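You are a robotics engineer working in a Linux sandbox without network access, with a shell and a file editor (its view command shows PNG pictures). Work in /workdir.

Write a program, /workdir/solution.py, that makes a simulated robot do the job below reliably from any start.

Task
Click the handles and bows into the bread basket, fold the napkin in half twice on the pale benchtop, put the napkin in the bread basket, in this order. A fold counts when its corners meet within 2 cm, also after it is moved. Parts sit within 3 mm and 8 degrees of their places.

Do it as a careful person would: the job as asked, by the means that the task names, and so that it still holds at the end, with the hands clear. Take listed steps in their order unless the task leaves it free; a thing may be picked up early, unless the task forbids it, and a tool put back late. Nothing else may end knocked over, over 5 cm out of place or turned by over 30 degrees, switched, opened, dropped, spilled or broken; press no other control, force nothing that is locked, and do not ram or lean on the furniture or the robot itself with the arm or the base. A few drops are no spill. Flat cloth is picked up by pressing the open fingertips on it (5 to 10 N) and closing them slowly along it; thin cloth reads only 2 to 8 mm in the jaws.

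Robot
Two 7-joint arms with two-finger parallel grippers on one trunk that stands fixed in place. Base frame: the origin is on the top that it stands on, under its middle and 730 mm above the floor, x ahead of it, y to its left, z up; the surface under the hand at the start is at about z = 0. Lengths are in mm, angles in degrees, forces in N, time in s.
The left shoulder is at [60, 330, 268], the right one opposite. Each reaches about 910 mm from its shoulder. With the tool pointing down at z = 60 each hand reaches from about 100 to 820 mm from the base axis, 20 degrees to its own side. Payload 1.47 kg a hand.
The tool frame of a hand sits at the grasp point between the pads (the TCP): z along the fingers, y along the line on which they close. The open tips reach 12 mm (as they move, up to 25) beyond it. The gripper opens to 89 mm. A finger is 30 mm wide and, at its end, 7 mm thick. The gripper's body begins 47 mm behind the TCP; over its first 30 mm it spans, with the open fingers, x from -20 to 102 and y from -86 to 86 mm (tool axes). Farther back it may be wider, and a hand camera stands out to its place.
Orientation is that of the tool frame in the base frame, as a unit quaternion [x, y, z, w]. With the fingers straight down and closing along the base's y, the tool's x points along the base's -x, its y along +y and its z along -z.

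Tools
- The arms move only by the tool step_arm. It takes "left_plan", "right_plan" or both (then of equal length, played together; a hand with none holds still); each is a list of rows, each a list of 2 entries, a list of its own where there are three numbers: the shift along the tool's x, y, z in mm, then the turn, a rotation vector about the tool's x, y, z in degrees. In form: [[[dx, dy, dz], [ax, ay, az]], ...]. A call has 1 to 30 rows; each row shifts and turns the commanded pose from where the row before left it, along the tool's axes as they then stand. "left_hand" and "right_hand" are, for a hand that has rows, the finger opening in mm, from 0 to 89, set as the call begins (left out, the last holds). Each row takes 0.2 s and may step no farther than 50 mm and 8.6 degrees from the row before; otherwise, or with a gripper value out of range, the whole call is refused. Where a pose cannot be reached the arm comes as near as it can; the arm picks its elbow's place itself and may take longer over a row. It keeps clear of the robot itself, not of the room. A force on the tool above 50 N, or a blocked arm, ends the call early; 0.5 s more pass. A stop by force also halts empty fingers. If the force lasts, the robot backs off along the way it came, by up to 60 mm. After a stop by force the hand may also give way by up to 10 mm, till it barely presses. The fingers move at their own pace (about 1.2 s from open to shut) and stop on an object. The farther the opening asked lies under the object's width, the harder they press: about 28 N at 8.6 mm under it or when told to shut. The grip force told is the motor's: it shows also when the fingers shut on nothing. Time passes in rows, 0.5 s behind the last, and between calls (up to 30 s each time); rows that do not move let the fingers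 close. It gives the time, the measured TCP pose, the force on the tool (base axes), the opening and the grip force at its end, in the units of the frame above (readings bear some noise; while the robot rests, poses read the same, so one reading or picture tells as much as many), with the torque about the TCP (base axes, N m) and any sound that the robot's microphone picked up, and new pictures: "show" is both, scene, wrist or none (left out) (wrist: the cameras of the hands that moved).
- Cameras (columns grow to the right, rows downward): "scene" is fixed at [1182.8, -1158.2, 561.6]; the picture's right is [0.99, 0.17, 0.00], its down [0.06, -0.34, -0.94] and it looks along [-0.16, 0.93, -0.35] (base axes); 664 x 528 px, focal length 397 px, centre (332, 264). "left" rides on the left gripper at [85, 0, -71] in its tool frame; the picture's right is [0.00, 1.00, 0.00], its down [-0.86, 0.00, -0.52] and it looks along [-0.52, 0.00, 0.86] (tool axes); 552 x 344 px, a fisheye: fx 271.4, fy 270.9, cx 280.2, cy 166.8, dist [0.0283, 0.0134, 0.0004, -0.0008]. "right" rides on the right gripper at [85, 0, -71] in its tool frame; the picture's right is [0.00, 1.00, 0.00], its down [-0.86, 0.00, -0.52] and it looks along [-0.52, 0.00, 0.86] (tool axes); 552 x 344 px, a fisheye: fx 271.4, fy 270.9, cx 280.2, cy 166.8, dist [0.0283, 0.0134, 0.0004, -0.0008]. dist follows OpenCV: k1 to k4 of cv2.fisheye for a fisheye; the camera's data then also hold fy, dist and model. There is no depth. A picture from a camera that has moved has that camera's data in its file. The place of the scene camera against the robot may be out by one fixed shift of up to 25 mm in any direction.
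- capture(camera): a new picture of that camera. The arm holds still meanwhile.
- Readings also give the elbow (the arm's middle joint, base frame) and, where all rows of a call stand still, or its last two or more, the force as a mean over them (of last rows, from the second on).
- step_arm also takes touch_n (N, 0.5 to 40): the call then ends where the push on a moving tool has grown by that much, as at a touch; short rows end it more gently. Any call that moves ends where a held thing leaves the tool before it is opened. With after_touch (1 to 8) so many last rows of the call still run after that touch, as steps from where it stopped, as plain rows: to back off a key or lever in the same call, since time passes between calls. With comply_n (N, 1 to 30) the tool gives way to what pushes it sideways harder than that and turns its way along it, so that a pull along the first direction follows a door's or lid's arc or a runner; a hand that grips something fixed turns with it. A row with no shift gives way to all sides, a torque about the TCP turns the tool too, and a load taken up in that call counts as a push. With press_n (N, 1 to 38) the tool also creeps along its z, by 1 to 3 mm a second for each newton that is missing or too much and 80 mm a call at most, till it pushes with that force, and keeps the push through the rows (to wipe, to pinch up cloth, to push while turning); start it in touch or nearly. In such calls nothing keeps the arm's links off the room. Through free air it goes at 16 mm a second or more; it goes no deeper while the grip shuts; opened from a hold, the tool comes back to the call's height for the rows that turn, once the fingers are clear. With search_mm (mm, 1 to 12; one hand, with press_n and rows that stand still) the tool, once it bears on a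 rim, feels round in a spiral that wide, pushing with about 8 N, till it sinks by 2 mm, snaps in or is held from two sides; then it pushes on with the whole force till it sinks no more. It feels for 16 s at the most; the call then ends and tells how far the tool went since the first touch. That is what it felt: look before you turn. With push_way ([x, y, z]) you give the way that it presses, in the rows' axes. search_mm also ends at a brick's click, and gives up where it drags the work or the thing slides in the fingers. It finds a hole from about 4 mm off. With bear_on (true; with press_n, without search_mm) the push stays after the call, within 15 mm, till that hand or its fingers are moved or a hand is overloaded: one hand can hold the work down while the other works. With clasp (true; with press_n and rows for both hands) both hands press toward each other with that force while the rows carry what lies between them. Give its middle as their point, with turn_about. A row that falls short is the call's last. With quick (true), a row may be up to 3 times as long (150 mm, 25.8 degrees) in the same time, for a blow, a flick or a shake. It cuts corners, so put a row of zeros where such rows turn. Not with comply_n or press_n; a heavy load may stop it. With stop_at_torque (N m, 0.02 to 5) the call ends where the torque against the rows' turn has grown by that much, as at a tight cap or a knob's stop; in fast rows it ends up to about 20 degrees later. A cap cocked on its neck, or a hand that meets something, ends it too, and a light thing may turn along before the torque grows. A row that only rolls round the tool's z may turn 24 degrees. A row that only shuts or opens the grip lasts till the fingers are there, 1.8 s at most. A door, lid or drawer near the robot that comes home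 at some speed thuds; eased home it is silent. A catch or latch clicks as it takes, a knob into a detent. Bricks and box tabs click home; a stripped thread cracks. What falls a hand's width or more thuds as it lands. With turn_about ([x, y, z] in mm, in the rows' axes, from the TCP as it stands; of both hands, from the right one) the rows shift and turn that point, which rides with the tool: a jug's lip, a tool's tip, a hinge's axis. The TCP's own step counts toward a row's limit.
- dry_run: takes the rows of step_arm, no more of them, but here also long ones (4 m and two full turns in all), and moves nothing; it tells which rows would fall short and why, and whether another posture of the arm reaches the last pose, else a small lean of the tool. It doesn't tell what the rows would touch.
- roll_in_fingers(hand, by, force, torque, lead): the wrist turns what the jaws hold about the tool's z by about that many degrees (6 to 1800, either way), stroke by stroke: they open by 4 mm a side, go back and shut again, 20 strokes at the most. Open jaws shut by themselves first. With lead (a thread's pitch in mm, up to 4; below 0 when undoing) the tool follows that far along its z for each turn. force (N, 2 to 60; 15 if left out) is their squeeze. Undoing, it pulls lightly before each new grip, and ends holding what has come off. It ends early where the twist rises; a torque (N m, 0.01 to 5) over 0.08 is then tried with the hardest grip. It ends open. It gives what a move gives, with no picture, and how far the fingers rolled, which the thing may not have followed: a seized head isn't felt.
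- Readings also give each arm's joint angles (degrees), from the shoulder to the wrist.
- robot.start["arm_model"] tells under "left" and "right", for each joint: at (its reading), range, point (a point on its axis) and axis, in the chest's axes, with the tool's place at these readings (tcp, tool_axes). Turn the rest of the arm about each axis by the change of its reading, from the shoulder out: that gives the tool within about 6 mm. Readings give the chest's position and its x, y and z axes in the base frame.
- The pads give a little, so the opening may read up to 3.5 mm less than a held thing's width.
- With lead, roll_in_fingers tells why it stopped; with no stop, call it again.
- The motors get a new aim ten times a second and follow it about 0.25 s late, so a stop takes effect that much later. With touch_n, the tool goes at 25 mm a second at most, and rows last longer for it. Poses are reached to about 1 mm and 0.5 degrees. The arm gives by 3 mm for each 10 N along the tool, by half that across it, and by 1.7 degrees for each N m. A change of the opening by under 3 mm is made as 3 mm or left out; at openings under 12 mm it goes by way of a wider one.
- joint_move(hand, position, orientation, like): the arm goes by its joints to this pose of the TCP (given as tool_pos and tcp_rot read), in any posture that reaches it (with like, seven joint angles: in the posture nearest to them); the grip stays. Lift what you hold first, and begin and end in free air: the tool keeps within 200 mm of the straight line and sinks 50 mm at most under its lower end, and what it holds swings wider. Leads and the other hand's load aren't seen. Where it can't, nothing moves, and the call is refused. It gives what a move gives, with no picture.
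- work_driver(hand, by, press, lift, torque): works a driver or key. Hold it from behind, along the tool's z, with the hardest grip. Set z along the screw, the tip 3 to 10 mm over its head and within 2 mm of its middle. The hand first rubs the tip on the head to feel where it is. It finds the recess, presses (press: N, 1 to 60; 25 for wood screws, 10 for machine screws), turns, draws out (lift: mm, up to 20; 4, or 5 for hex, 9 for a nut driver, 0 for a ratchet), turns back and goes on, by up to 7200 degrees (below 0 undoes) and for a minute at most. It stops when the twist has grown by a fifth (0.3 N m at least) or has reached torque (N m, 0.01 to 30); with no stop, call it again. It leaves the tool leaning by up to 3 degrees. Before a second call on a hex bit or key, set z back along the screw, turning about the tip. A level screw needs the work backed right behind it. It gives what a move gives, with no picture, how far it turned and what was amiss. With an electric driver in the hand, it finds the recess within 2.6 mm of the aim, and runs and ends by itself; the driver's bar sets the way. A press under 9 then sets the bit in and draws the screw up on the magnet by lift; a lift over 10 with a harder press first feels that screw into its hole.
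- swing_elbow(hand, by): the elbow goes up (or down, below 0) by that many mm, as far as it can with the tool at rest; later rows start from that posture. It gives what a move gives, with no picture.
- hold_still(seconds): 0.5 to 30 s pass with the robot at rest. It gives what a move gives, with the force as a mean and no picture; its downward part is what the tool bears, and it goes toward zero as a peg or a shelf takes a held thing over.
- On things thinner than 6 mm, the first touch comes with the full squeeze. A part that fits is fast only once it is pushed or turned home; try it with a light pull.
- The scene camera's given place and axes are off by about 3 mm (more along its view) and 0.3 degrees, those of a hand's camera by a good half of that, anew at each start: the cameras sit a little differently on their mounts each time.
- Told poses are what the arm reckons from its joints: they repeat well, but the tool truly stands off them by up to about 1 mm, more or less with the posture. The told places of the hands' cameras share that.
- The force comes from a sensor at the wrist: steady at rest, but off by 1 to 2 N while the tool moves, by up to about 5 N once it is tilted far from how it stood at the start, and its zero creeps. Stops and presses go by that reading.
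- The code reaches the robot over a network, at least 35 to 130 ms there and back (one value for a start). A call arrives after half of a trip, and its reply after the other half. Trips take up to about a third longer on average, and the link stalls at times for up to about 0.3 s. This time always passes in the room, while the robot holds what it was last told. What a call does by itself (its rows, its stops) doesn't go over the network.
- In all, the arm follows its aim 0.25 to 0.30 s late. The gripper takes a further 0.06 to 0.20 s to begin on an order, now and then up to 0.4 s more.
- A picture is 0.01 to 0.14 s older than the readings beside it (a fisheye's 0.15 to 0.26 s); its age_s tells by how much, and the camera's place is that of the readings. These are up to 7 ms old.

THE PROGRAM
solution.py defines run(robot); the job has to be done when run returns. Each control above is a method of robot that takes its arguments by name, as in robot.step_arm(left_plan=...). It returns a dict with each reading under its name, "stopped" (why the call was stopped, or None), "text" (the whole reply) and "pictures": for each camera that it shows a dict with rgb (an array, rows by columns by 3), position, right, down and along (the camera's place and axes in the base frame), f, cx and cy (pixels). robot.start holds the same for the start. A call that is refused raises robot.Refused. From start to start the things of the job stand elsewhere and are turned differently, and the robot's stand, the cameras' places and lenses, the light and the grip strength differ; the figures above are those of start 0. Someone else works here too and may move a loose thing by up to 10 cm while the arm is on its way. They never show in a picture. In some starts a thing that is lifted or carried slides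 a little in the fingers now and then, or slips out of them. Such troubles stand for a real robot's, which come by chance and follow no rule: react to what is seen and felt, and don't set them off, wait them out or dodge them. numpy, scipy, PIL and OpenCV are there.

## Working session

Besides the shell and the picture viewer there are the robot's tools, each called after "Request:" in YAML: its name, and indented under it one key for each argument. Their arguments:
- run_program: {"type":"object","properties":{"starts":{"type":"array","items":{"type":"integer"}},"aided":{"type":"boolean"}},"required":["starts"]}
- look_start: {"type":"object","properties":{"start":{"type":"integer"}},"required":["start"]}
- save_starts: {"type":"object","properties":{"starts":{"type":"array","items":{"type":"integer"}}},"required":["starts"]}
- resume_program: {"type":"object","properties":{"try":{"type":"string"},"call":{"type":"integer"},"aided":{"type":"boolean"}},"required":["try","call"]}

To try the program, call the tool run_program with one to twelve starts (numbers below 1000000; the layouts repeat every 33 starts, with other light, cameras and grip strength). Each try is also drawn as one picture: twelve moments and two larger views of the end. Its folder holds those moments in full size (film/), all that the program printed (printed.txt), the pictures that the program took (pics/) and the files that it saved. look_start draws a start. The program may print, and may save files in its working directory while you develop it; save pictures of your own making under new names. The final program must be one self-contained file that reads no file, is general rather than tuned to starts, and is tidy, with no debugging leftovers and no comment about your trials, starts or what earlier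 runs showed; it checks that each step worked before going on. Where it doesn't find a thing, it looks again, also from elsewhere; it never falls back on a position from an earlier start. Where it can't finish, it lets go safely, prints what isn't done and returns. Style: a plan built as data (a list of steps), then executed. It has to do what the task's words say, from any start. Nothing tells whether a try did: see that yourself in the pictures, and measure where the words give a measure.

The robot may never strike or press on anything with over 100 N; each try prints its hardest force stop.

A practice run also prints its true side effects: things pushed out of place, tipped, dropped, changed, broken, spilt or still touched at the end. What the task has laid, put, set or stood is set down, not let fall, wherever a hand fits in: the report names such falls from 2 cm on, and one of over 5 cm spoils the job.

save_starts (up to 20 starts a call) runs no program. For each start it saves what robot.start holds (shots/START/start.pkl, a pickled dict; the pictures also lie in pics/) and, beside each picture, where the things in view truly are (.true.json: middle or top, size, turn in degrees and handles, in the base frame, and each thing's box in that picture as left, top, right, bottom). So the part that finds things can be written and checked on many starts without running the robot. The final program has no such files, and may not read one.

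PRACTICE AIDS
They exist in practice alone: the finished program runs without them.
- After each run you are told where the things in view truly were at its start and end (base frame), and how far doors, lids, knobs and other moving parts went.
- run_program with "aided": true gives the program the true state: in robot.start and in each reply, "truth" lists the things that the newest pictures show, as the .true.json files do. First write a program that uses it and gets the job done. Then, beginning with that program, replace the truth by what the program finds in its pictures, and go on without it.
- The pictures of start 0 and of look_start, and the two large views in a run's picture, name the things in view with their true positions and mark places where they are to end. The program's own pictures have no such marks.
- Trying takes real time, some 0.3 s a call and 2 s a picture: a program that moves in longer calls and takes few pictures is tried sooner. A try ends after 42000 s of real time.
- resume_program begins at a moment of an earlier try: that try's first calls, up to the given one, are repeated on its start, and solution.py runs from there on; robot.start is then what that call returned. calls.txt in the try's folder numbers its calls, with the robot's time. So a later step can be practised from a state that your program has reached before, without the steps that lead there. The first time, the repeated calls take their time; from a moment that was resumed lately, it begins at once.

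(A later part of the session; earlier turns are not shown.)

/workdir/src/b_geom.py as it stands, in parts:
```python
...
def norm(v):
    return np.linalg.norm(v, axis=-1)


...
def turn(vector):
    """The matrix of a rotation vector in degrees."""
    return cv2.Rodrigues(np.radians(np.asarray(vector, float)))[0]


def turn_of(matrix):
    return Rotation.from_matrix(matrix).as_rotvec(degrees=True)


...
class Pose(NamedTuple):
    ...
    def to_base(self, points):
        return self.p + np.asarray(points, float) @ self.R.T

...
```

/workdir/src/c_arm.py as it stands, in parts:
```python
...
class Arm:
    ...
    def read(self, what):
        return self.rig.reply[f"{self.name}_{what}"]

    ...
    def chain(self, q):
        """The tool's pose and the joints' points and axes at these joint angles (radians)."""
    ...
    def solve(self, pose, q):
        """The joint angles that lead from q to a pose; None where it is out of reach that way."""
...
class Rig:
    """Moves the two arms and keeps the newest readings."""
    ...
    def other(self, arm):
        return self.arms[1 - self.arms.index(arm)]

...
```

```bash
cd /workdir && ls . src dev runs | head -120 && cat src/a_head.py src/b_geom.py src/c_arm.py
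```

```text
.:
__pycache__
cam.py
dev
last.sh
mk.sh
mont.py
pics
pio.py
runs
shots
solution.py
src
start0
tab.py
v

dev:
c1.py
c2.py
c3.py
cl.py
dbg.py
e1.py
e2.py
e3.py
e4.py
e5.py
e6.py
kin.py
lib0.py
m1.py
m2.py
m3.py

runs:
002_start1
004_start0
005_start0
006_start0
007_start0
008_start0
009_start0
010_start0
011_start0
012_start1
012_start13
012_start14
012_start19
012_start21
012_start4
013_start14
013_start17
013_start18
013_start2
013_start20
013_start22
013_start26
013_start29
013_start3
013_start5
013_start6
013_start7
014_start2
014_start26
014_start3
014_start6
015_start0
015_start14
015_start17
015_start20
016_start0
016_start14
016_start17
016_start18
016_start20
016_start4
017_start14
017_start17
017_start2
017_start20
017_start26
017_start3
018_start2
019_start14
019_start17
019_start18
019_start20
019_start26
019_start3
019_start6
019_start9
020_start0
020_start14
020_start20
020_start4

src:
a_head.py
b_geom.py
c_arm.py
d_view.py
e_napsee.py
"""Clicks the handles and bows into the bread basket, folds the napkin twice and lays it in.

Lengths are in mm, angles in degrees, forces in N; places are in the robot's base frame.
"""
import itertools
from typing import NamedTuple

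import cv2
import numpy as np
from scipy import ndimage, optimize
from scipy.spatial.transform import Rotation

# ---------------------------------------------------------------- geometry

UP = np.array([0.0, 0.0, 1.0])


class Setback(Exception):
    """A try at a step went wrong; the step may be tried again."""


def unit(v):
    v = np.asarray(v, float)
    return v / (np.linalg.norm(v, axis=-1, keepdims=True) + 1e-12)


def norm(v):
    return np.linalg.norm(v, axis=-1)


def way(yaw):
    """The level unit vector of a heading."""
    return np.array([np.cos(np.radians(yaw)), np.sin(np.radians(yaw)), 0.0])


def heading(v):
    return float(np.degrees(np.arctan2(v[1], v[0])))


def wrap(angle, period=360.0):
    return (angle + period / 2) % period - period / 2


def at_height(p, z):
    return np.array([p[0], p[1], z], float)


def apart(a, b):
    """The level distance between points."""
    return norm(np.asarray(a)[..., :2] - np.asarray(b)[..., :2])


def turn(vector):
    """The matrix of a rotation vector in degrees."""
    return cv2.Rodrigues(np.radians(np.asarray(vector, float)))[0]


def turn_of(matrix):
    return Rotation.from_matrix(matrix).as_rotvec(degrees=True)


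def pointing(yaw, lean=0.0):
    """Tool axes with the fingers down, the camera looking toward yaw and the tips leaning that way."""
    return turn([0, 0, yaw]) @ turn([0, 180 - lean, 0])


class Pose(NamedTuple):
    p: np.ndarray
    R: np.ndarray

    def shifted(self, by):
        return Pose(self.p + by, self.R)

    def lifted_to(self, z):
        return Pose(at_height(self.p, z), self.R)

    def to_base(self, points):
        return self.p + np.asarray(points, float) @ self.R.T

    def to_own(self, points):
        return (np.asarray(points, float) - self.p) @ self.R

    def carrying(self, other):
        """The pose, in the base frame, of what has the pose other in this frame."""
        return Pose(self.to_base(other.p), self.R @ other.R)

    def inverse(self):
        return Pose(-self.p @ self.R, self.R.T)


def level(p, yaw):
    return Pose(np.asarray(p, float), turn([0, 0, yaw]))


# ---------------------------------------------------------------- arms

STILL = [[0, 0, 0], [0, 0, 0]]
WIDE = 89                 # the full opening
WRIST = 247               # from the TCP back to the wrist's last bend
TRAVEL_Z = 190            # height of the TCP above which nothing on the bench is in the way
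LOW_TRAVEL_Z = 150        # the same where the arm can't get that high
BENCH_DEPTH = 800
WALL_GAP = 90             # what joints keep from the wall behind the bench
PARK_YAW = {"left": -15, "right": 200}      # from the bench's length


def between(*poses):
    """The poses with others put in between, so that no step is long."""
    steps = [poses[0]]
    for a, b in zip(poses, poses[1:]):
        spin = turn_of(a.R.T @ b.R)
        count = int(max(norm(b.p - a.p) / 130, norm(spin) / 50)) + 1
        steps += [Pose(a.p + (b.p - a.p) * i / count, a.R @ turn(spin * i / count)) for i in range(1, count + 1)]
    return steps


def tip_depth(opening):
    """How far the fingertips reach beyond the TCP."""
    return float(np.interp(opening, [0, 15, 30, 45, 55, 70, 89], [24.6, 25.4, 25, 23.7, 22.1, 18.9, 12.6]))


class Arm:
    """The readings and the kinematics of one arm."""

    def __init__(self, rig, name, model, chest):
        self.rig, self.name, self.parked = rig, name, False
        self.rest, self.limits = np.radians(model["at"]), np.radians(model["range"])
        self.points, self.axes = chest.to_base(model["point"]), unit(model["axis"]) @ chest.R.T
        self.tool = chest.carrying(Pose(model["tcp"], Rotation.from_matrix(np.transpose(model["tool_axes"])).as_matrix()))
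        self.base, self.sense = at_height(self.points[0], 0), np.sign(self.axes[0, 2])

    def read(self, what):
        return self.rig.reply[f"{self.name}_{what}"]

    @property
    def pose(self):
        return Pose(np.array(self.read("tool_pos")), Rotation.from_quat(self.read("tcp_rot")).as_matrix())

    @property
    def opening(self):
        return self.read("opening")

    @property
    def force(self):
        return np.array(self.rig.reply.get(f"{self.name}_mean force") or self.read("ft_force"))

    def chain(self, q):
        """The tool's pose and the joints' points and axes at these joint angles (radians)."""
        R, t, points, axes = np.eye(3), np.zeros(3), np.empty((7, 3)), np.empty((7, 3))
        for i, vector in enumerate(self.axes * (q - self.rest)[:, None]):
            points[i], axes[i] = R @ self.points[i] + t, R @ self.axes[i]
            R = R @ cv2.Rodrigues(vector)[0]
            t = points[i] - R @ self.points[i]
        return Pose(t, R).carrying(self.tool), points, axes

    def solve(self, pose, q):
        """The joint angles that lead from q to a pose; None where it is out of reach that way."""
        low, high = self.limits[:, 0] + 0.1, self.limits[:, 1] - 0.1
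        low[3] = 0.6
        for _ in range(20):
            tool, points, axes = self.chain(q)
            error = np.r_[pose.p - tool.p, 200 * cv2.Rodrigues(pose.R @ tool.R.T)[0].ravel()]
            if np.abs(error).max() < 1:
                return q
            ease = np.array([1, 1, 0.3, 1, 1, 1, 1])
            for _ in range(2):
                J = np.vstack([np.cross(axes, tool.p - points).T, 200 * axes.T]) * ease
                step = ease * (J.T @ np.linalg.solve(J @ J.T + 100 * np.eye(6), error))
                ease = ease * ~((q <= low) & (step < 0) | (q >= high) & (step > 0))
            q = np.clip(q + step / max(1, np.abs(step).max() / 0.6), low, high)
        return None

    def seeds(self, pose):
        """Rough postures for a pose, elbow up: the wrist as usual and, close by, turned over."""
        wrist = pose.p - WRIST * pose.R[:, 2] - self.base
        roll = heading(wrist) - heading(pose.R[:, 1]) - 90
        yield np.radians([self.sense * heading(wrist), 5, 0, 105, 0, 65, self.sense * wrap(roll)])
        for side in (1, -1) if norm(wrist[:2]) < 300 else ():
            yield np.radians([self.sense * heading(wrist), -20, 0, 150, 160 * side, -50,
                              self.sense * wrap(roll + 180) + 15 * side])

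    def posture(self, *poses):
        """The strain of going through these poses in the easiest posture, and its first joint angles."""
        best = np.inf, None
        for q in self.seeds(poses[0]):
            path = []
            for pose in between(*poses):
                q = self.solve(pose, q)
                if q is None or not self.rig.is_clear(self, q):
                    break
                path.append(q)
            else:
                d = np.abs(np.degrees(path))
                strain = (((d[:, 3] - 100) / 52) ** 4 + (d[:, 2] / 50) ** 2 + (d[:, 4] / 100) ** 2
                          + (np.maximum(0, 35 - d[:, 5]) / 15) ** 2 + (d[:, 6] / 135) ** 4).max()
                if strain < best[0]:
                    best = strain, path[0]
        return best

    def strain(self, *poses):
        return self.posture(*poses)[0]

    def above(self, *poses):
        """The pose in free air from which the hand comes down to these poses."""
        first = poses[0]
        over = first.lifted_to(max(first.p[2], TRAVEL_Z))
        return over if np.isfinite(self.strain(over, *poses)) else first.lifted_to(max(first.p[2], LOW_TRAVEL_Z))

    def easiest(self, p, yaw):
        """The pose at a place with the tips leant outward or inward as far as eases the arm."""
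        across = np.cross(unit(at_height(p, 0) - self.base), UP)
        poses = {lean: Pose(p, turn(lean * across) @ pointing(yaw)) for lean in (0, 14, 28, 42, -14, -28)}
        return poses[min(poses, key=lambda lean: self.strain(poses[lean]) + (lean / 25) ** 2)]


class Rig:
    """Moves the two arms and keeps the newest readings."""

    def __init__(self, robot):
        self.robot, self.reply, self.bench = robot, robot.start, None
        chest = Pose(np.array(robot.start["chest position"]), np.transpose(robot.start["chest axes"]))
        self.arms = [Arm(self, name, robot.start["arm_model"][name], chest) for name in ("left", "right")]

    def other(self, arm):
        return self.arms[1 - self.arms.index(arm)]

    def call(self, control, **args):
        try:
            self.reply = getattr(self.robot, control)(**args)
        except self.robot.Refused as refusal:
            raise Setback(f"{control} was refused: {refusal}") from None
        return self.reply

    def is_clear(self, arm, q):
        """Whether a posture keeps off the wall, the arms' feet and the post between them."""
        tool, points, _ = arm.chain(q)
        hand = tool.to_base([[0, 0, 0], [0, 0, -110], [85, 0, -71], [0, 0, -WRIST]])
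        links = np.vstack([points[2:5], hand])
        if self.bench is not None and self.bench.to_own(links)[:, 1].max() > BENCH_DEPTH - WALL_GAP:
            return False
        feet = min((apart(hand, each.base) - [100, 135, 115, 135]).min() for each in self.arms)
        return feet > 0 and (apart(hand, [0, 0]) - [75, 85, 75, 85]).min() > 0

    def rows(self, paths, stride, swing):
        """The rows that take each arm along its poses, all arms in step."""
        plans = {arm: [] for arm in paths}
        now = {arm: arm.pose for arm in paths}
        for goals in zip(*paths.values()):
            legs = {arm: (goal.p - now[arm].p, turn_of(now[arm].R.T @ goal.R)) for arm, goal in zip(paths, goals)}
            count = max(int(max(norm(shift) / stride, norm(spin) / swing)) + 1 for shift, spin in legs.values())
            for (arm, (shift, spin)), goal in zip(legs.items(), goals):
                for i in range(count):
                    own = shift @ now[arm].R @ turn(spin * i / count)
                    plans[arm].append([(own / count).tolist(), (spin / count).tolist()])
                now[arm] = goal
        return plans

    def play(self, plans, opening=None, **options):
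        """Runs rows; tells why they were stopped, if they were."""
        for first in range(0, max(map(len, plans.values())), 30):
            args = {f"{arm.name}_plan": rows[first:first + 30] for arm, rows in plans.items()}
            if opening is not None:
                args.update({f"{arm.name}_hand": float(opening) for arm in plans})
            for arm in plans:
                arm.parked = False
            if self.call("step_arm", **args, **options)["stopped"]:
                break
        return self.reply["stopped"]

    def glide_all(self, paths, stride=35, swing=8, **options):
        plans = self.rows(paths, stride, swing)
        return self.play({arm: rows + [STILL] for arm, rows in plans.items()}, **options)

    def glide(self, arm, *poses, **options):
        return self.glide_all({arm: poses}, **options)

    def reach(self, arm, *poses, **options):
        """Glides through free air and makes sure that the tool arrives."""
        stopped = self.glide(arm, *poses, **options)
        if not stopped and norm(arm.pose.p - poses[-1].p) > 1.2:
            stopped = self.glide(arm, poses[-1])
        if stopped or norm(arm.pose.p - poses[-1].p) > 5:
            raise Setback(f"the {arm.name} hand did not get to its place: {stopped or 'out of reach'}")

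    def wait(self, arm, rows=1, **options):
        return self.play({arm: [STILL] * rows}, **options)

    def can_glide(self, paths):
        plans = self.rows(paths, 4000, 360)
        text = self.robot.dry_run(**{f"{arm.name}_plan": rows for arm, rows in plans.items()})["text"]
        return "fall short" not in text

    def rise(self, arm):
        """Takes the hand straight up, clear of all that stands on the bench."""
        if arm.pose.p[2] < LOW_TRAVEL_Z - 5:
            self.glide(arm, arm.above(arm.pose))

    def swing_to(self, arm, pose, *onward):
        """Goes by the joints to a pose in free air, in a posture that suits the onward poses too."""
        q = arm.posture(pose, *onward)[1]
        if q is None:
            raise Setback(f"the {arm.name} hand can't reach {pose.p.round()}")
        self.rise(arm)
        arm.parked = False
        self.call("joint_move", hand=arm.name, position=pose.p.tolist(),
                  orientation=Rotation.from_matrix(pose.R).as_quat().tolist(), like=np.degrees(q).tolist())
        if self.reply["stopped"] or norm(arm.pose.p - pose.p) > 10:
            raise Setback(f"the {arm.name} arm was held up: {self.reply['stopped']}")

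    def park(self, arm):
        """Swings the arm out along the bench, away from the work."""
        if not arm.parked:
            yaw = heading(self.bench.R[:, 0]) + PARK_YAW[arm.name]
            self.swing_to(arm, Pose(arm.base + 470 * way(yaw) + 300 * UP, pointing(yaw + 180)))
            arm.parked = True

    def travel(self, arm, *poses, alone=True):
        """Brings the hand over the first of some poses, at a height where it touches nothing."""
        if alone:
            self.park(self.other(arm))
        self.swing_to(arm, arm.above(*poses), *poses)

    def see(self, arm):
        return View(self.robot.capture(camera=arm.name)["pictures"][arm.name])

    def look(self, target, distance, arms=None, yaws=range(0, 360, 30), slants=(0, 15, 30), alone=True):
        """A view with the target in the middle of the picture's free part, from the easiest pose."""
        options = []
        for arm, yaw, slant in itertools.product(arms or self.arms, yaws, slants):
            R = pointing(yaw, slant - SIGHT)
            eye = target + distance * (np.cos(np.radians(slant)) * UP - np.sin(np.radians(slant)) * way(yaw))
            pose = Pose(eye - R @ CAMERA_AT, R)
            moving = 0.3 * (arm.parked and not self.other(arm).parked) + norm(turn_of(arm.pose.R.T @ R)) / 600
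            options.append((arm.strain(pose) + abs(slant - slants[0]) / 25 + moving, arm, pose))
        for cost, arm, pose in sorted(options, key=lambda option: option[0])[:6]:
            if np.isfinite(cost):
                try:
                    self.travel(arm, pose, alone=alone)
                    return self.see(arm)
                except Setback:
                    continue
        raise Setback(f"no hand can look at {target.round()}")
```

```bash
cd /workdir && cat src/d_view.py src/e_napsee.py dev/dbg.py dev/cl.py mk.sh
```

```text
# ---------------------------------------------------------------- pictures

CAMERA_AT = np.array([85.0, 0.0, -71.0])    # a hand's camera in its tool frame
SIGHT = 16                                  # the middle of its free view leans this far from the fingers' way
HAND_IN_VIEW = np.array([[-0.235, 0.09], [0.235, 0.09], [0.42, 0.42], [0.8, 0.6], [0.8, 0.7],
                         [-0.8, 0.7], [-0.8, 0.6], [-0.42, 0.42]]) * [1.25, 1]   # in focal lengths


class View:
    """A hand camera's picture with its place."""

    def __init__(self, picture):
        self.rgb = picture["rgb"].astype(np.float32)
        self.eye = Pose(np.array(picture["position"], float),
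                        np.transpose([picture["right"], picture["down"], picture["along"]]))
        self.focal = np.array([picture["f"], picture.get("fy", picture["f"])])
        self.centre = np.array([picture["cx"], picture["cy"]])
        self.dist = picture["dist"]
        free = np.ones(self.rgb.shape[:2], np.float32)
        self.free = cv2.fillPoly(free, [(HAND_IN_VIEW * self.focal + self.centre).astype(np.int32)], 0)

    def spread(self, angle):
        return 1 + sum(k * angle ** (2 * i + 2) for i, k in enumerate(self.dist))

    def pixels(self, points):
        own = self.eye.to_own(points)
        off = norm(own[..., :2]) + 1e-9
        angle = np.arctan2(off, own[..., 2])
        return self.centre + self.focal * own[..., :2] * (angle * self.spread(angle) / off)[..., None]

    def rays(self, pixels):
        flat = (np.asarray(pixels, float) - self.centre) / self.focal
        off = angle = norm(flat) + 1e-9
        for _ in range(6):
            angle = off / self.spread(angle)
        own = np.concatenate([flat * (np.sin(angle) / off)[..., None], np.cos(angle)[..., None]], -1)
        return own @ self.eye.R.T

    def on_level(self, pixels, z):
        rays = self.rays(pixels)
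        return self.eye.p + rays * ((z - self.eye.p[2]) / np.minimum(rays[..., 2:], -1e-3))

    def sample(self, points, image=None):
        """The picture's values at a grid of points; zero outside it."""
        at = self.pixels(points).astype(np.float32)
        return cv2.remap(self.rgb if image is None else image, at[..., 0], at[..., 1], cv2.INTER_LINEAR)


class Plan:
    """A level grid of points, for redrawing views as seen from straight above."""

    def __init__(self, frame, size, cell):
        self.frame, self.cell = frame, cell
        self.half = np.array(size) / 2
        x, y = np.meshgrid(*(np.arange(-h, h + cell / 2, cell) for h in self.half))
        self.points = frame.to_base(np.dstack([x, y, 0 * x]))

    def place(self, column_row):
        flat = np.asarray(column_row, float) * self.cell - self.half
        return self.frame.to_base(np.concatenate([flat, 0 * flat[..., :1]], -1))

    def index(self, points):
        return (self.frame.to_own(points)[..., :2] + self.half) / self.cell

    def disc(self, radius):
        size = 2 * round(radius / self.cell) + 1
        return cv2.getStructuringElement(cv2.MORPH_ELLIPSE, (size, size))

    def grow(self, mask, radius):
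        change = cv2.dilate if radius > 0 else cv2.erode
        return change(mask.astype(np.uint8), self.disc(abs(radius))) > 0

    def draw(self, views):
        """Each point's colour from the view that is nearest to it, and where any view shows it."""
        rgb, best = np.zeros(self.points.shape, np.float32), np.full(self.points.shape[:2], np.inf)
        for view in views:
            far = np.where(view.sample(self.points, view.free) > 0.99, norm(self.points - view.eye.p), np.inf)
            rgb[far < best] = view.sample(self.points)[far < best]
            best = np.minimum(best, far)
        return rgb, np.isfinite(best)


def log_ratio(rgb, over, under):
    return np.log((rgb[..., over] + 6) / (rgb[..., under] + 6))


def blur(image, sigma):
    return cv2.GaussianBlur(np.asarray(image, np.float32), (0, 0), sigma)


def largest(mask):
    labels, count = ndimage.label(mask)
    return labels == 1 + np.argmax(np.bincount(labels.ravel(), minlength=2)[1:]) if count else mask


# ---------------------------------------------------------------- seeing the napkin

NAPKIN = 306              # its side
CHECK = NAPKIN / 32       # the side of a square of its gingham


class Corner(NamedTuple):
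    p: np.ndarray
    inward: float         # heading of the line that halves it
    parity: int           # neighbouring corners differ in it
    score: float


class Cloth:
    """The napkin's outline and corners, as some views show them."""

    def __init__(self, views, frame, size=(620, 620), cell=1.5):
        self.plan = plan = Plan(frame.lifted_to(2), size, cell)
        rgb, self.seen = plan.draw(views)
        blue = blur(log_ratio(rgb, 2, 0), 0.7)
        dots = np.where(plan.grow(self.seen, -4), blur(blue, 2.5 / cell) - blur(blue, 7 / cell), 0)
        lit = rgb.sum(-1) > 0.22 * np.median(rgb.sum(-1)[self.seen])
        dots = lit & (dots > 0.07) & (blue > np.median(blue[self.seen]) + 0.05) & (log_ratio(rgb, 2, 1) > -0.05)
        dots &= ~plan.grow(log_ratio(rgb, 0, 1) > np.median(log_ratio(rgb, 0, 1)[self.seen]) + 0.3, 7)
        core = largest(plan.grow(plan.grow(plan.grow(dots, 14), -26), 12))
        if core.sum() * cell ** 2 < 6000:
            raise Setback("the napkin is not in view")
        ring = plan.grow(core, 45) & ~plan.grow(core, 20) & self.seen & lit
        bench, dark = np.median(blue[ring]), np.percentile(blue[core], 88)
        self.tone = np.where(self.seen & lit & plan.grow(core, 25), (blue - bench) / (dark - bench), 0).clip(0, 1.1)
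        pale = np.percentile(self.tone[plan.grow(core, -5)], 12)
        mask = largest(plan.grow(plan.grow((self.tone > max(0.55 * pale, 0.07)) | core, -3), 3))
        self.mask = ndimage.binary_fill_holes(plan.grow(plan.grow(mask, 8), -8))
        contour = max(cv2.findContours(self.mask.astype(np.uint8), cv2.RETR_EXTERNAL, cv2.CHAIN_APPROX_NONE)[0], key=len)
        self.outline = plan.place(contour[:, 0])
        self.area = self.mask.sum() * cell ** 2
        self.middle = plan.points[self.mask].mean(0)
        self.whole = self.seen[plan.grow(self.mask, 8)].all() and not self.mask[[0, -1]].any() and not self.mask[:, [0, -1]].any()

    def corners(self):
        """The places where the outline and the checks look like a corner of the napkin, best first."""
        plan, reach = self.plan, round(30 / self.plan.cell)
        image = (np.sqrt(self.tone) * 0.5 + self.mask * 0.25 + self.tone * 0.25).astype(np.float32)
        x, y = np.meshgrid(*[np.arange(-reach, reach + 1) * plan.cell] * 2)
        best, kind = np.zeros(image.shape, np.float32), np.zeros(image.shape + (2,), int)
        padded = np.pad(image, reach)
        for angle, phases in itertools.product(range(0, 360, 8), itertools.product((0, 1), (0, 1))):
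            sides = [x * way(angle + a)[0] + y * way(angle + a)[1] for a in (-45, 45)]
            a, b = ((side // CHECK + phase + 1) % 2 for side, phase in zip(sides, phases))
            model = blur((0.5 + 0.1 * (a + b) + 0.3 * a * b) * (sides[0] > 0) * (sides[1] > 0), 1.6 / plan.cell)
            weight = np.exp(-(np.hypot(sides[0] - 6, sides[1] - 6) / 21) ** 4).astype(np.float32)
            weight /= weight.sum()
            model = model - (model * weight).sum()
            if phases == (0, 0):
                mean = cv2.matchTemplate(padded, weight, cv2.TM_CCORR)
                spread = np.sqrt(np.maximum(cv2.matchTemplate(padded ** 2, weight, cv2.TM_CCORR) - mean ** 2, 0.01))
            match = cv2.matchTemplate(padded, model * weight, cv2.TM_CCORR) / spread / np.sqrt((model ** 2 * weight).sum())
            kind[match > best] = angle, sum(phases) % 2
            best = np.maximum(best, match)
        best[~plan.grow(plan.grow(self.seen, -10) & self.mask, 8)] = 0
        peaks = np.argwhere((best == ndimage.maximum_filter(best, 2 * reach + 1)) & (best > 0.7))
        found = [Corner(plan.points[r, c], heading(plan.frame.R[:, 0]) + kind[r, c, 0], kind[r, c, 1], best[r, c]) for r, c in peaks]
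        return sorted(found, key=lambda corner: -corner.score)


# ---- dev helpers
import pickle, time
np.set_printoptions(precision=1,suppress=True,linewidth=170)
def extra(l):
    return [x[:200] for x in l['text'].split('\n') if not x.startswith(('left_','right_','t:','chest')) and 'joints allow' not in x and 'stops so far' not in x]
def say(arm,tag=''):
    l=arm.rig.reply
    print(tag,arm.name[0],'t',l['t'],'p',arm.pose.p,'F',arm.force,'o',arm.opening,'g',arm.read('gripper_force'),extra(l) or '')
def true_bench(truth):
    t=[t for t in truth if t['name']=='pale benchtop'][0]
    f=level(t['top'],t['yaw']); return level(f.to_base([0,-400,0]),t['yaw'])
def find(truth,name): return [t for t in truth if t['name']==name]
def true_basket(truth):
    t=[t for t in truth if t['name']=='bread basket' and 'centre' in t][0]
    return level(at_height(t['centre'],0),t['yaw'])
def nap(rig,cam='scene',tag='',quiet=False):
    for c in [cam,'scene','right','left']:
        T=rig.robot.capture(camera=c)['truth']; t=find(T,'napkin')
        if t: break
    t=t[0]; c=np.array(t['own_corners'])
    if not quiet: print('  NAP',tag,rig.bench.to_own(c).round().astype(int).tolist(),'open',t['lies_open'],'top',t['top_z'],'sides',norm(c-np.roll(c,-1,0)).round().astype(int).tolist())
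    return c
def lookdown(rig,target,h=430,arms=None,alone=True):
    best=None
    for arm in arms or rig.arms:
        for y in range(0,360,30):
            R=pointing(y,-31); c=np.array([target[0],target[1],h])+way(y)*h*0.25
            P=Pose(c-R@[85,0,-71],R); s=arm.strain(P)
            if best is None or s<best[0]: best=(s,arm,P)
    rig.travel(best[1],best[2],alone=alone); return best[1]
MODEL={'left': {'at': [27.25, 6.54, 11.41, 88.71, -1.3, 84.89, -141.3], 'range': [[-175.0, 175.0], [-116.0, 118.0], [-175.0, 175.0], [-3.0, 181.0], [-175.0, 175.0], [-95.0, 178.0], [-175.0, 175.0]], 'point': [[60.0, 330.0, 0.0], [60.0, 330.0, 0.0], [89.7, 314.7, 291.1], [130.4, 282.1, 285.3], [403.1, 65.8, 331.9], [403.1, 65.8, 331.9], [462.4, 18.3, 234.9]], 'axis': [[0.0, 0.0, -1.0], [0.4579, 0.889, 0.0], [-0.1012, 0.0521, -0.9935], [0.6235, 0.7815, -0.0225], [-0.7773, 0.6227, 0.0892], [0.6252, 0.7804, 0.0], [0.0001, -0.0001, 1.0]], 'slides': [False, False, False, False, False, False, False], 'tcp': [462.4, 18.3, 85.1], 'tool_axes': [[-1.0, 0.0, 0.0001], [0.0, 1.0, 0.0001], [-0.0001, 0.0001, -1.0]]}, 'right': {'at': [-62.59, -25.86, 42.03, 118.72, 17.11, 81.45, 153.72], 'range': [[-175.0, 175.0], [-116.0, 118.0], [-175.0, 175.0], [-3.0, 181.0], [-175.0, 175.0], [-95.0, 178.0], [-175.0, 175.0]], 'point': [[60.0, -330.0, 0.0], [60.0, -330.0, 0.0], [1.2, -216.5, 263.7], [48.5, -231.5, 280.7], [372.5, -365.2, 303.2], [372.5, -365.2, 303.2], [440.7, -398.8, 206.2]], 'axis': [[0.0, 0.0, 1.0], [0.8878, 0.4603, 0.0], [-0.2008, 0.3873, 0.8998], [0.3821, 0.8767, -0.2921], [0.8876, -0.4362, -0.1482], [0.4409, 0.8975, -0.0011], [0.0, -0.0012, -1.0]], 'slides': [False, False, False, False, False, False, False], 'tcp': [440.7, -399.0, 56.4], 'tool_axes': [[-1.0, -0.0021, 0.0], [-0.0021, 1.0,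 -0.0012], [0.0, -0.0012, -1.0]]}}
def resumed(robot,bench=None):
    robot.start.setdefault('arm_model',MODEL)
    if 'left_tool_pos' not in robot.start:
        r=robot.hold_still(seconds=0.5); r.pop('pictures',None); robot.start.update(r)
    rig=Rig(robot)
    T=sum([robot.capture(camera=c)['truth'] for c in ('scene','left','right')],[]) if bench is None else None
    rig.bench=true_bench(T) if bench is None else level(level(bench[:2]+[0],bench[2]).to_base([0,-400,0]),bench[2])
    return rig
LOG=[]
def hook(rig):
    cap=rig.robot.capture
    def see(arm):
        r=cap(camera=arm.name); rig.truth=r.get('truth'); rig.pic=r['pictures'][arm.name]; return View(rig.pic)
    rig.see=see
def keep(rig,tag,**kw):
    LOG.append(dict(tag=tag,pic=rig.pic,truth=rig.truth,t=rig.reply['t'],bench=tuple(rig.bench),**kw)); pickle.dump(LOG,open('log.pkl','wb'))
def tc(rig,tag=None):
    t=find(rig.truth,'napkin')[0]; c=np.array(t['own_corners'])
    if tag: print('  NAP',tag,rig.bench.to_own(c).round().astype(int).tolist(),t['lies_open'],'top',t['top_z'],'sides',norm(c-np.roll(c,-1,0)).round().astype(int).tolist())
    return c
def pinch(rig,arm,P,w=28,f=7,top=60):
    rig.reach(arm,P.shifted(UP*(top+8)),opening=w)
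    rig.glide(arm,P.shifted(-4*UP),stride=5,touch_n=4)
    z=arm.pose.p[2]
    rig.wait(arm,2,opening=0,press_n=f)
    o=arm.opening
    rig.glide(arm,arm.pose.lifted_to(45),stride=10)
    print('  pinch',arm.name[0],'t',rig.reply['t'],'z',round(z,1),'o',o,'->',arm.opening,'g',arm.read('gripper_force'),extra(rig.reply) or '')
def release(rig,arms,w=45):
    rig.play({a:[STILL]*2 for a in arms},opening=w)
    rig.glide_all({a:[a.pose.shifted(70*UP)] for a in arms},stride=20)
def two_views(rig,m,tag):
    v1=rig.look(at_height(m,0),470); keep(rig,tag)
    arm=[a for a in rig.arms if not a.parked][0]
    y=heading(-arm.pose.R[:,0])
    v2=rig.look(at_height(m,0),420,yaws=[y+70,y-70,y+100,y-100]); keep(rig,tag)
    return [v1,v2]
#!/bin/bash
cd /workdir; cat src/[a-y]_*.py "$@" > solution.py; python3 -m py_compile solution.py
```

```bash
cd /workdir && cat dev/m3.py; python3 - <<'E'
import pickle,glob,re,collections
import numpy as np
exec(open('src/a_head.py').read()+open('src/b_geom.py').read())
import __main__
class U(pickle.Unpickler):
    def find_class(s,m,n):
        if n=='Pose': return Pose
        return super().find_class(m,n)
C=collections.Counter()
for f in glob.glob('runs/020_start*/dry.pkl'):
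    D=U(open(f,'rb')).load()
    print(f,len(D))
    for d in D: C[re.sub(r'[-\d.]+','#',d['text'] if isinstance(d,dict) else d[-1])[:230]]+=1
print(D[0])
for k,v in C.most_common(14): print(v,k)
E
```

```text
def run(robot):
    rig=Rig(robot); T=robot.start['truth']; rig.bench=true_bench(T); L,R=rig.arms; by=heading(rig.bench.R[:,0])
    rng=np.random.default_rng(int(abs(robot.start['right_tool_pos'][0])*10)); D=[]
    W=lambda u,v,z: rig.bench.to_base([u,v,z])
    def rand_pose(arm,lo,hi):
        for i in range(200):
            p=W(rng.uniform(lo,hi),rng.uniform(20,300),rng.uniform(170,260)); P=arm.easiest(p,rng.uniform(0,360))
            if arm.strain(P)<1.5: return P
    for it in range(10):
        X=rig.arms[it%2]; Y=rig.other(X); s=1 if X is L else -1
        try:
            rig.park(X)
            if it<4: rig.park(Y)
            else:
                P=rand_pose(Y,*sorted((-s*200,-s*20)))
                if P is None: continue
                rig.swing_to(Y,P)
            P=rand_pose(X,*sorted((s*130,s*330))) if it>=4 else rand_pose(X,-150,300)
            if P is None: continue
            rig.swing_to(X,P)
        except Setback as e: continue
        for k in range(22):
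            c=[Y.base,np.zeros(3)][k%2] if it<4 else Y.pose.p
            g=at_height(c+rng.normal(0,45,3),rng.uniform(30,330) if it<4 else c[2]+rng.uniform(-100,100))
            G=Pose(g,turn([0,0,rng.uniform(-50,50)])@X.pose.R)
            t=robot.dry_run(**{X.name+'_plan':rig.rows({X:[G]},25,360)[X][:30]})['text']
            D.append(dict(X=X.name,qx=X.read('joint angles'),qy=Y.read('joint angles'),P=tuple(X.pose),G=tuple(G),n=len(rig.rows({X:[G]},25,360)[X]),text=t))
    pickle.dump(D,open('dry.pkl','wb')); print(len(D))
runs/020_start4/dry.pkl 220
runs/020_start20/dry.pkl 220
runs/020_start0/dry.pkl 220
runs/020_start14/dry.pkl 220
{'X': 'left', 'qx': [65.3, 12.7, 1.3, 110.3, -0.5, 57.1, 121.9], 'qy': [-62.1, -1.9, -7.7, 107.2, -0.5, 74.7, 0.6], 'P': (array([ 268.2, -147.4,  173.4]), array([[ 5.73201762e-01,  8.19413826e-01,  8.49817289e-04],
       [ 8.19409827e-01, -5.73201762e-01,  2.69742005e-03],
       [ 2.69742005e-03, -8.49817289e-04, -9.99996001e-01]])), 'G': (array([ -49.6180497 , -320.40623676,  246.115842  ]), array([[ 1.78840038e-01,  9.83878100e-01, -3.53711329e-04],
       [ 9.83874466e-01, -1.78838369e-01,  2.80591387e-03],
       [ 2.69742005e-03, -8.49817289e-04, -9.99996001e-01]])), 'n': 15, 'text': 'left hand would fall short: row 5, 6, 7, 8, 9, 10, 11, 12, 13, 14, 15 (row 5: the arm would meet the other arm; short by 23.0 mm and 2.0 degrees; no clear posture reaches the last pose from here)'}
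101 every row is in reach
43 left hand would fall short: row #, #, #, #, #, #, # (row #: the arm would meet the other arm; short by # mm and # degrees; no clear posture reaches the last pose from here)
38 right hand would fall short: row #, # (row #: the arm would meet the other arm; short by # mm and # degrees; no clear posture reaches the last pose from here; it does with the tool turned by [#, #, #] degrees about the base axes)
35 right hand would fall short: row #, #, #, # (row #: the arm would meet the other arm; short by # mm and # degrees; no clear posture reaches the last pose from here; it does with the tool turned by [#, #, #] degrees about the base 
35 right hand would fall short: row #, #, # (row #: the arm would meet the other arm; short by # mm and # degrees; no clear posture reaches the last pose from here; it does with the tool turned by [#, #, #] degrees about the base axe
29 left hand would fall short: row #, #, #, #, #, #, #, # (row #: the arm would meet the other arm; short by # mm and # degrees; no clear posture reaches the last pose from here)
29 right hand would fall short: row #, #, #, #, # (row #: the arm would meet the other arm; short by # mm and # degrees; no clear posture reaches the last pose from here; it does with the tool turned by [#, #, #] degrees about the ba
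27 left hand would fall short: row #, #, #, #, #, # (row #: the arm would meet the other arm; short by # mm and # degrees; no clear posture reaches the last pose from here)
26 left hand would fall short: row #, #, #, # (row #: the arm would meet the other arm; short by # mm and # degrees; no clear posture reaches the last pose from here; it does with the tool turned by [#, #, #] degrees about the base a
25 left hand would fall short: row #, #, #, #, #, #, #, #, # (row #: the arm would meet the other arm; short by # mm and # degrees; no clear posture reaches the last pose from here)
25 left hand would fall short: row #, #, #, #, # (row #: the arm would meet the other arm; short by # mm and # degrees; no clear posture reaches the last pose from here; it does with the tool turned by [#, #, #] degrees about the bas
22 left hand would fall short: row #, #, #, #, # (row #: the arm would meet the other arm; short by # mm and # degrees; no clear posture reaches the last pose from here)
21 left hand would fall short: row #, #, # (row #: the arm would meet the other arm; short by # mm and # degrees; no clear posture reaches the last pose from here; it does with the tool turned by [#, #, #] degrees about the base axes
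20 right hand would fall short: row # (row #: the arm would meet the other arm; short by # mm and # degrees; no clear posture reaches the last pose from here; it does with the tool turned by [#, #, #] degrees about the base axes)
```

```bash
cd /workdir && cat > /tmp/fitclr.py <<'E'
import pickle,glob,re,collections
exec(open('src/a_head.py').read()+open('src/b_geom.py').read()+open('src/c_arm.py').read())
class Rb: pass
recs=[]
for s in (0,14,20,4):
    rb=Rb(); rb.start=pickle.load(open(f'shots/{s}/start.pkl','rb')); rig=Rig(rb); A={a.name:a for a in rig.arms}
    for d in pickle.load(open(f'runs/020_start{s}/dry.pkl','rb')):
        X=A[d['X']]; Y=rig.other(X); P=Pose(*d['P']); G=Pose(*d['G']); n=d['n']; q=np.radians(d['qx']); qy=np.radians(d['qy'])
        m=re.search(r'\(row (\d+): ([^;]*);',d['text']); k=int(m.group(1)) if m else 99; why=m.group(2) if m else ''
        spin=turn_of(P.R.T@G.R); qs=[]
        for i in range(1,min(k,n,30)+1):
            q=X.solve(Pose(P.p+(G.p-P.p)*i/n,P.R@turn(spin*i/n)),q)
            if q is None: break
            qs.append(q)
        if q is None: continue
        hit=k<=n and 'meet' in why
        if k<=n and not hit: qs=qs[:-1]
        for j,q in enumerate(qs):
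            last=j==len(qs)-1
            if j>=len(qs)-2: recs.append((X.chain(q),Y.chain(qy),X.base,Y.base,hit and last,why if hit and last else ''))
pickle.dump([(tuple(a[0]),a[1],a[2],tuple(b[0]),b[1],b[2],xb,yb,h,w) for a,b,xb,yb,h,w in recs],open('/tmp/clr.pkl','wb'))
print(len(recs),collections.Counter(r[-1] for r in recs))
E
python3 /tmp/fitclr.py
cat > /tmp/fit2.py <<'E'
import pickle,collections
exec(open('src/a_head.py').read()+open('src/b_geom.py').read())
np.set_printoptions(precision=0,suppress=True,linewidth=170)
D=pickle.load(open('/tmp/clr.pkl','rb'))
def balls(T,p,ax,base):
    T=Pose(*T)
    out=[(base+[0,0,40],0),(base+[0,0,150],0),(p[1],1)]
    out+=[(p[1]+(p[2]-p[1])*f,2) for f in(.33,.66,1)]+[(p[3],2)]
    out+=[(p[3]+(p[4]-p[3])*f,3) for f in(.25,.5,.75)]+[(p[4],4),(p[6],4)]
    out+=[(T.to_base(x),k) for x,k in(([0,0,-100],5),([0,45,-65],6),([0,-45,-65],6),([85,0,-75],7),([0,40,0],8),([0,-40,0],8))]
    return np.array([o[0] for o in out]),np.array([o[1] for o in out])
pole=np.array([[0,0,30],[0,0,100],[-20,0,175],[-40,0,250],[-60,0,325],[-80,0,400],[-100,0,470],[-120,0,545]]);pk=np.array([9,9,10,10,10,10,10,10])
M=[];y=[]
for d in D:
    a,ka=balls(*d[:3],d[6]);b,kb=balls(*d[3:6],d[7])
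    b=np.vstack([b,pole,[d[6]+[0,0,40],d[6]+[0,0,150],d[6]+[0,0,268]]]);kb=np.r_[kb,pk,0,0,1]
    m=norm(a[:,None]-b[None]); m[:3]=999; m[:10,-3:]=999
    M.append(m);y.append(d[8])
M=np.array(M);y=np.array(y)
def clr(r): return (M-r[ka][None,:,None]-r[kb][None,None]).reshape(len(M),-1)
r0=np.array([75,75,65,55,55,50,30,25,15,55,20.])
def loss(r): c=clr(r).min(1); return np.mean(np.log1p(np.exp(np.clip(np.where(y,c,-c)/8,-30,6))))+1e-5*((r-r0)**2).sum()
r=optimize.minimize(loss,r0,method='Powell').x
print(r,loss(r0),loss(r))
c=clr(r).min(1); print('hit',np.percentile(c[y],[1,10,50,90,95,99]),'free',np.percentile(c[~y],[1,5,10,50]))
am=clr(r).argmin(1); C=collections.defaultdict(list)
for i in np.where(y)[0]: C[(ka[am[i]//len(kb)],kb[am[i]%len(kb)])].append(c[i])
for k,v in sorted(C.items()): print([int(x) for x in k],len(v),np.percentile(v,[10,50,90]))
E
python3 /tmp/fit2.py
```

```text
1720 Counter({'': 962, 'the arm would meet the other arm': 634, "the arm would meet the robot's body": 124})
[ 76.  75. 145.  50.  47.  20.  14.  -1.   5.  46.  38.] 1.4433050387384996 0.6707523870007236
hit [-51. -26.  -8.  13.  24.  42.] free [-26. -13.  -8.  12.]
[2, 10] 2 [-82. -76. -69.]
[3, 4] 1 [-43. -43. -43.]
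[3, 10] 1 [-56. -56. -56.]
[4, 2] 113 [-34.  -7.  23.]
[4, 3] 2 [-9.  4. 17.]
[4, 4] 311 [-25.  -9.  12.]
[4, 6] 50 [-22.  -8.   9.]
[4, 7] 28 [-28. -12.   6.]
[4, 10] 24 [-20.  -8.   6.]
[6, 2] 10 [-42. -10.  14.]
[6, 4] 38 [-25. -12.   3.]
[6, 5] 1 [-9. -9. -9.]
[6, 6] 10 [-8. -1. 13.]
[6, 7] 2 [13. 13. 13.]
[6, 8] 2 [1. 3. 5.]
[6, 9] 9 [-8. -2.  2.]
[6, 10] 15 [-16.  -8.   3.]
[7, 0] 1 [-5. -5. -5.]
[7, 2] 44 [-31.  -7.  23.]
[7, 4] 14 [-27. -14.   2.]
[7, 5] 1 [-6. -6. -6.]
[7, 6] 4 [11. 34. 49.]
[7, 8] 2 [18. 30. 42.]
[7, 9] 1 [-14. -14. -14.]
[7, 10] 19 [-11.  -0.  11.]
[8, 6] 1 [-10. -10. -10.]
[8, 9] 22 [-23.  -9.  -3.]
[8, 10] 30 [-12.  -5.   4.]
```

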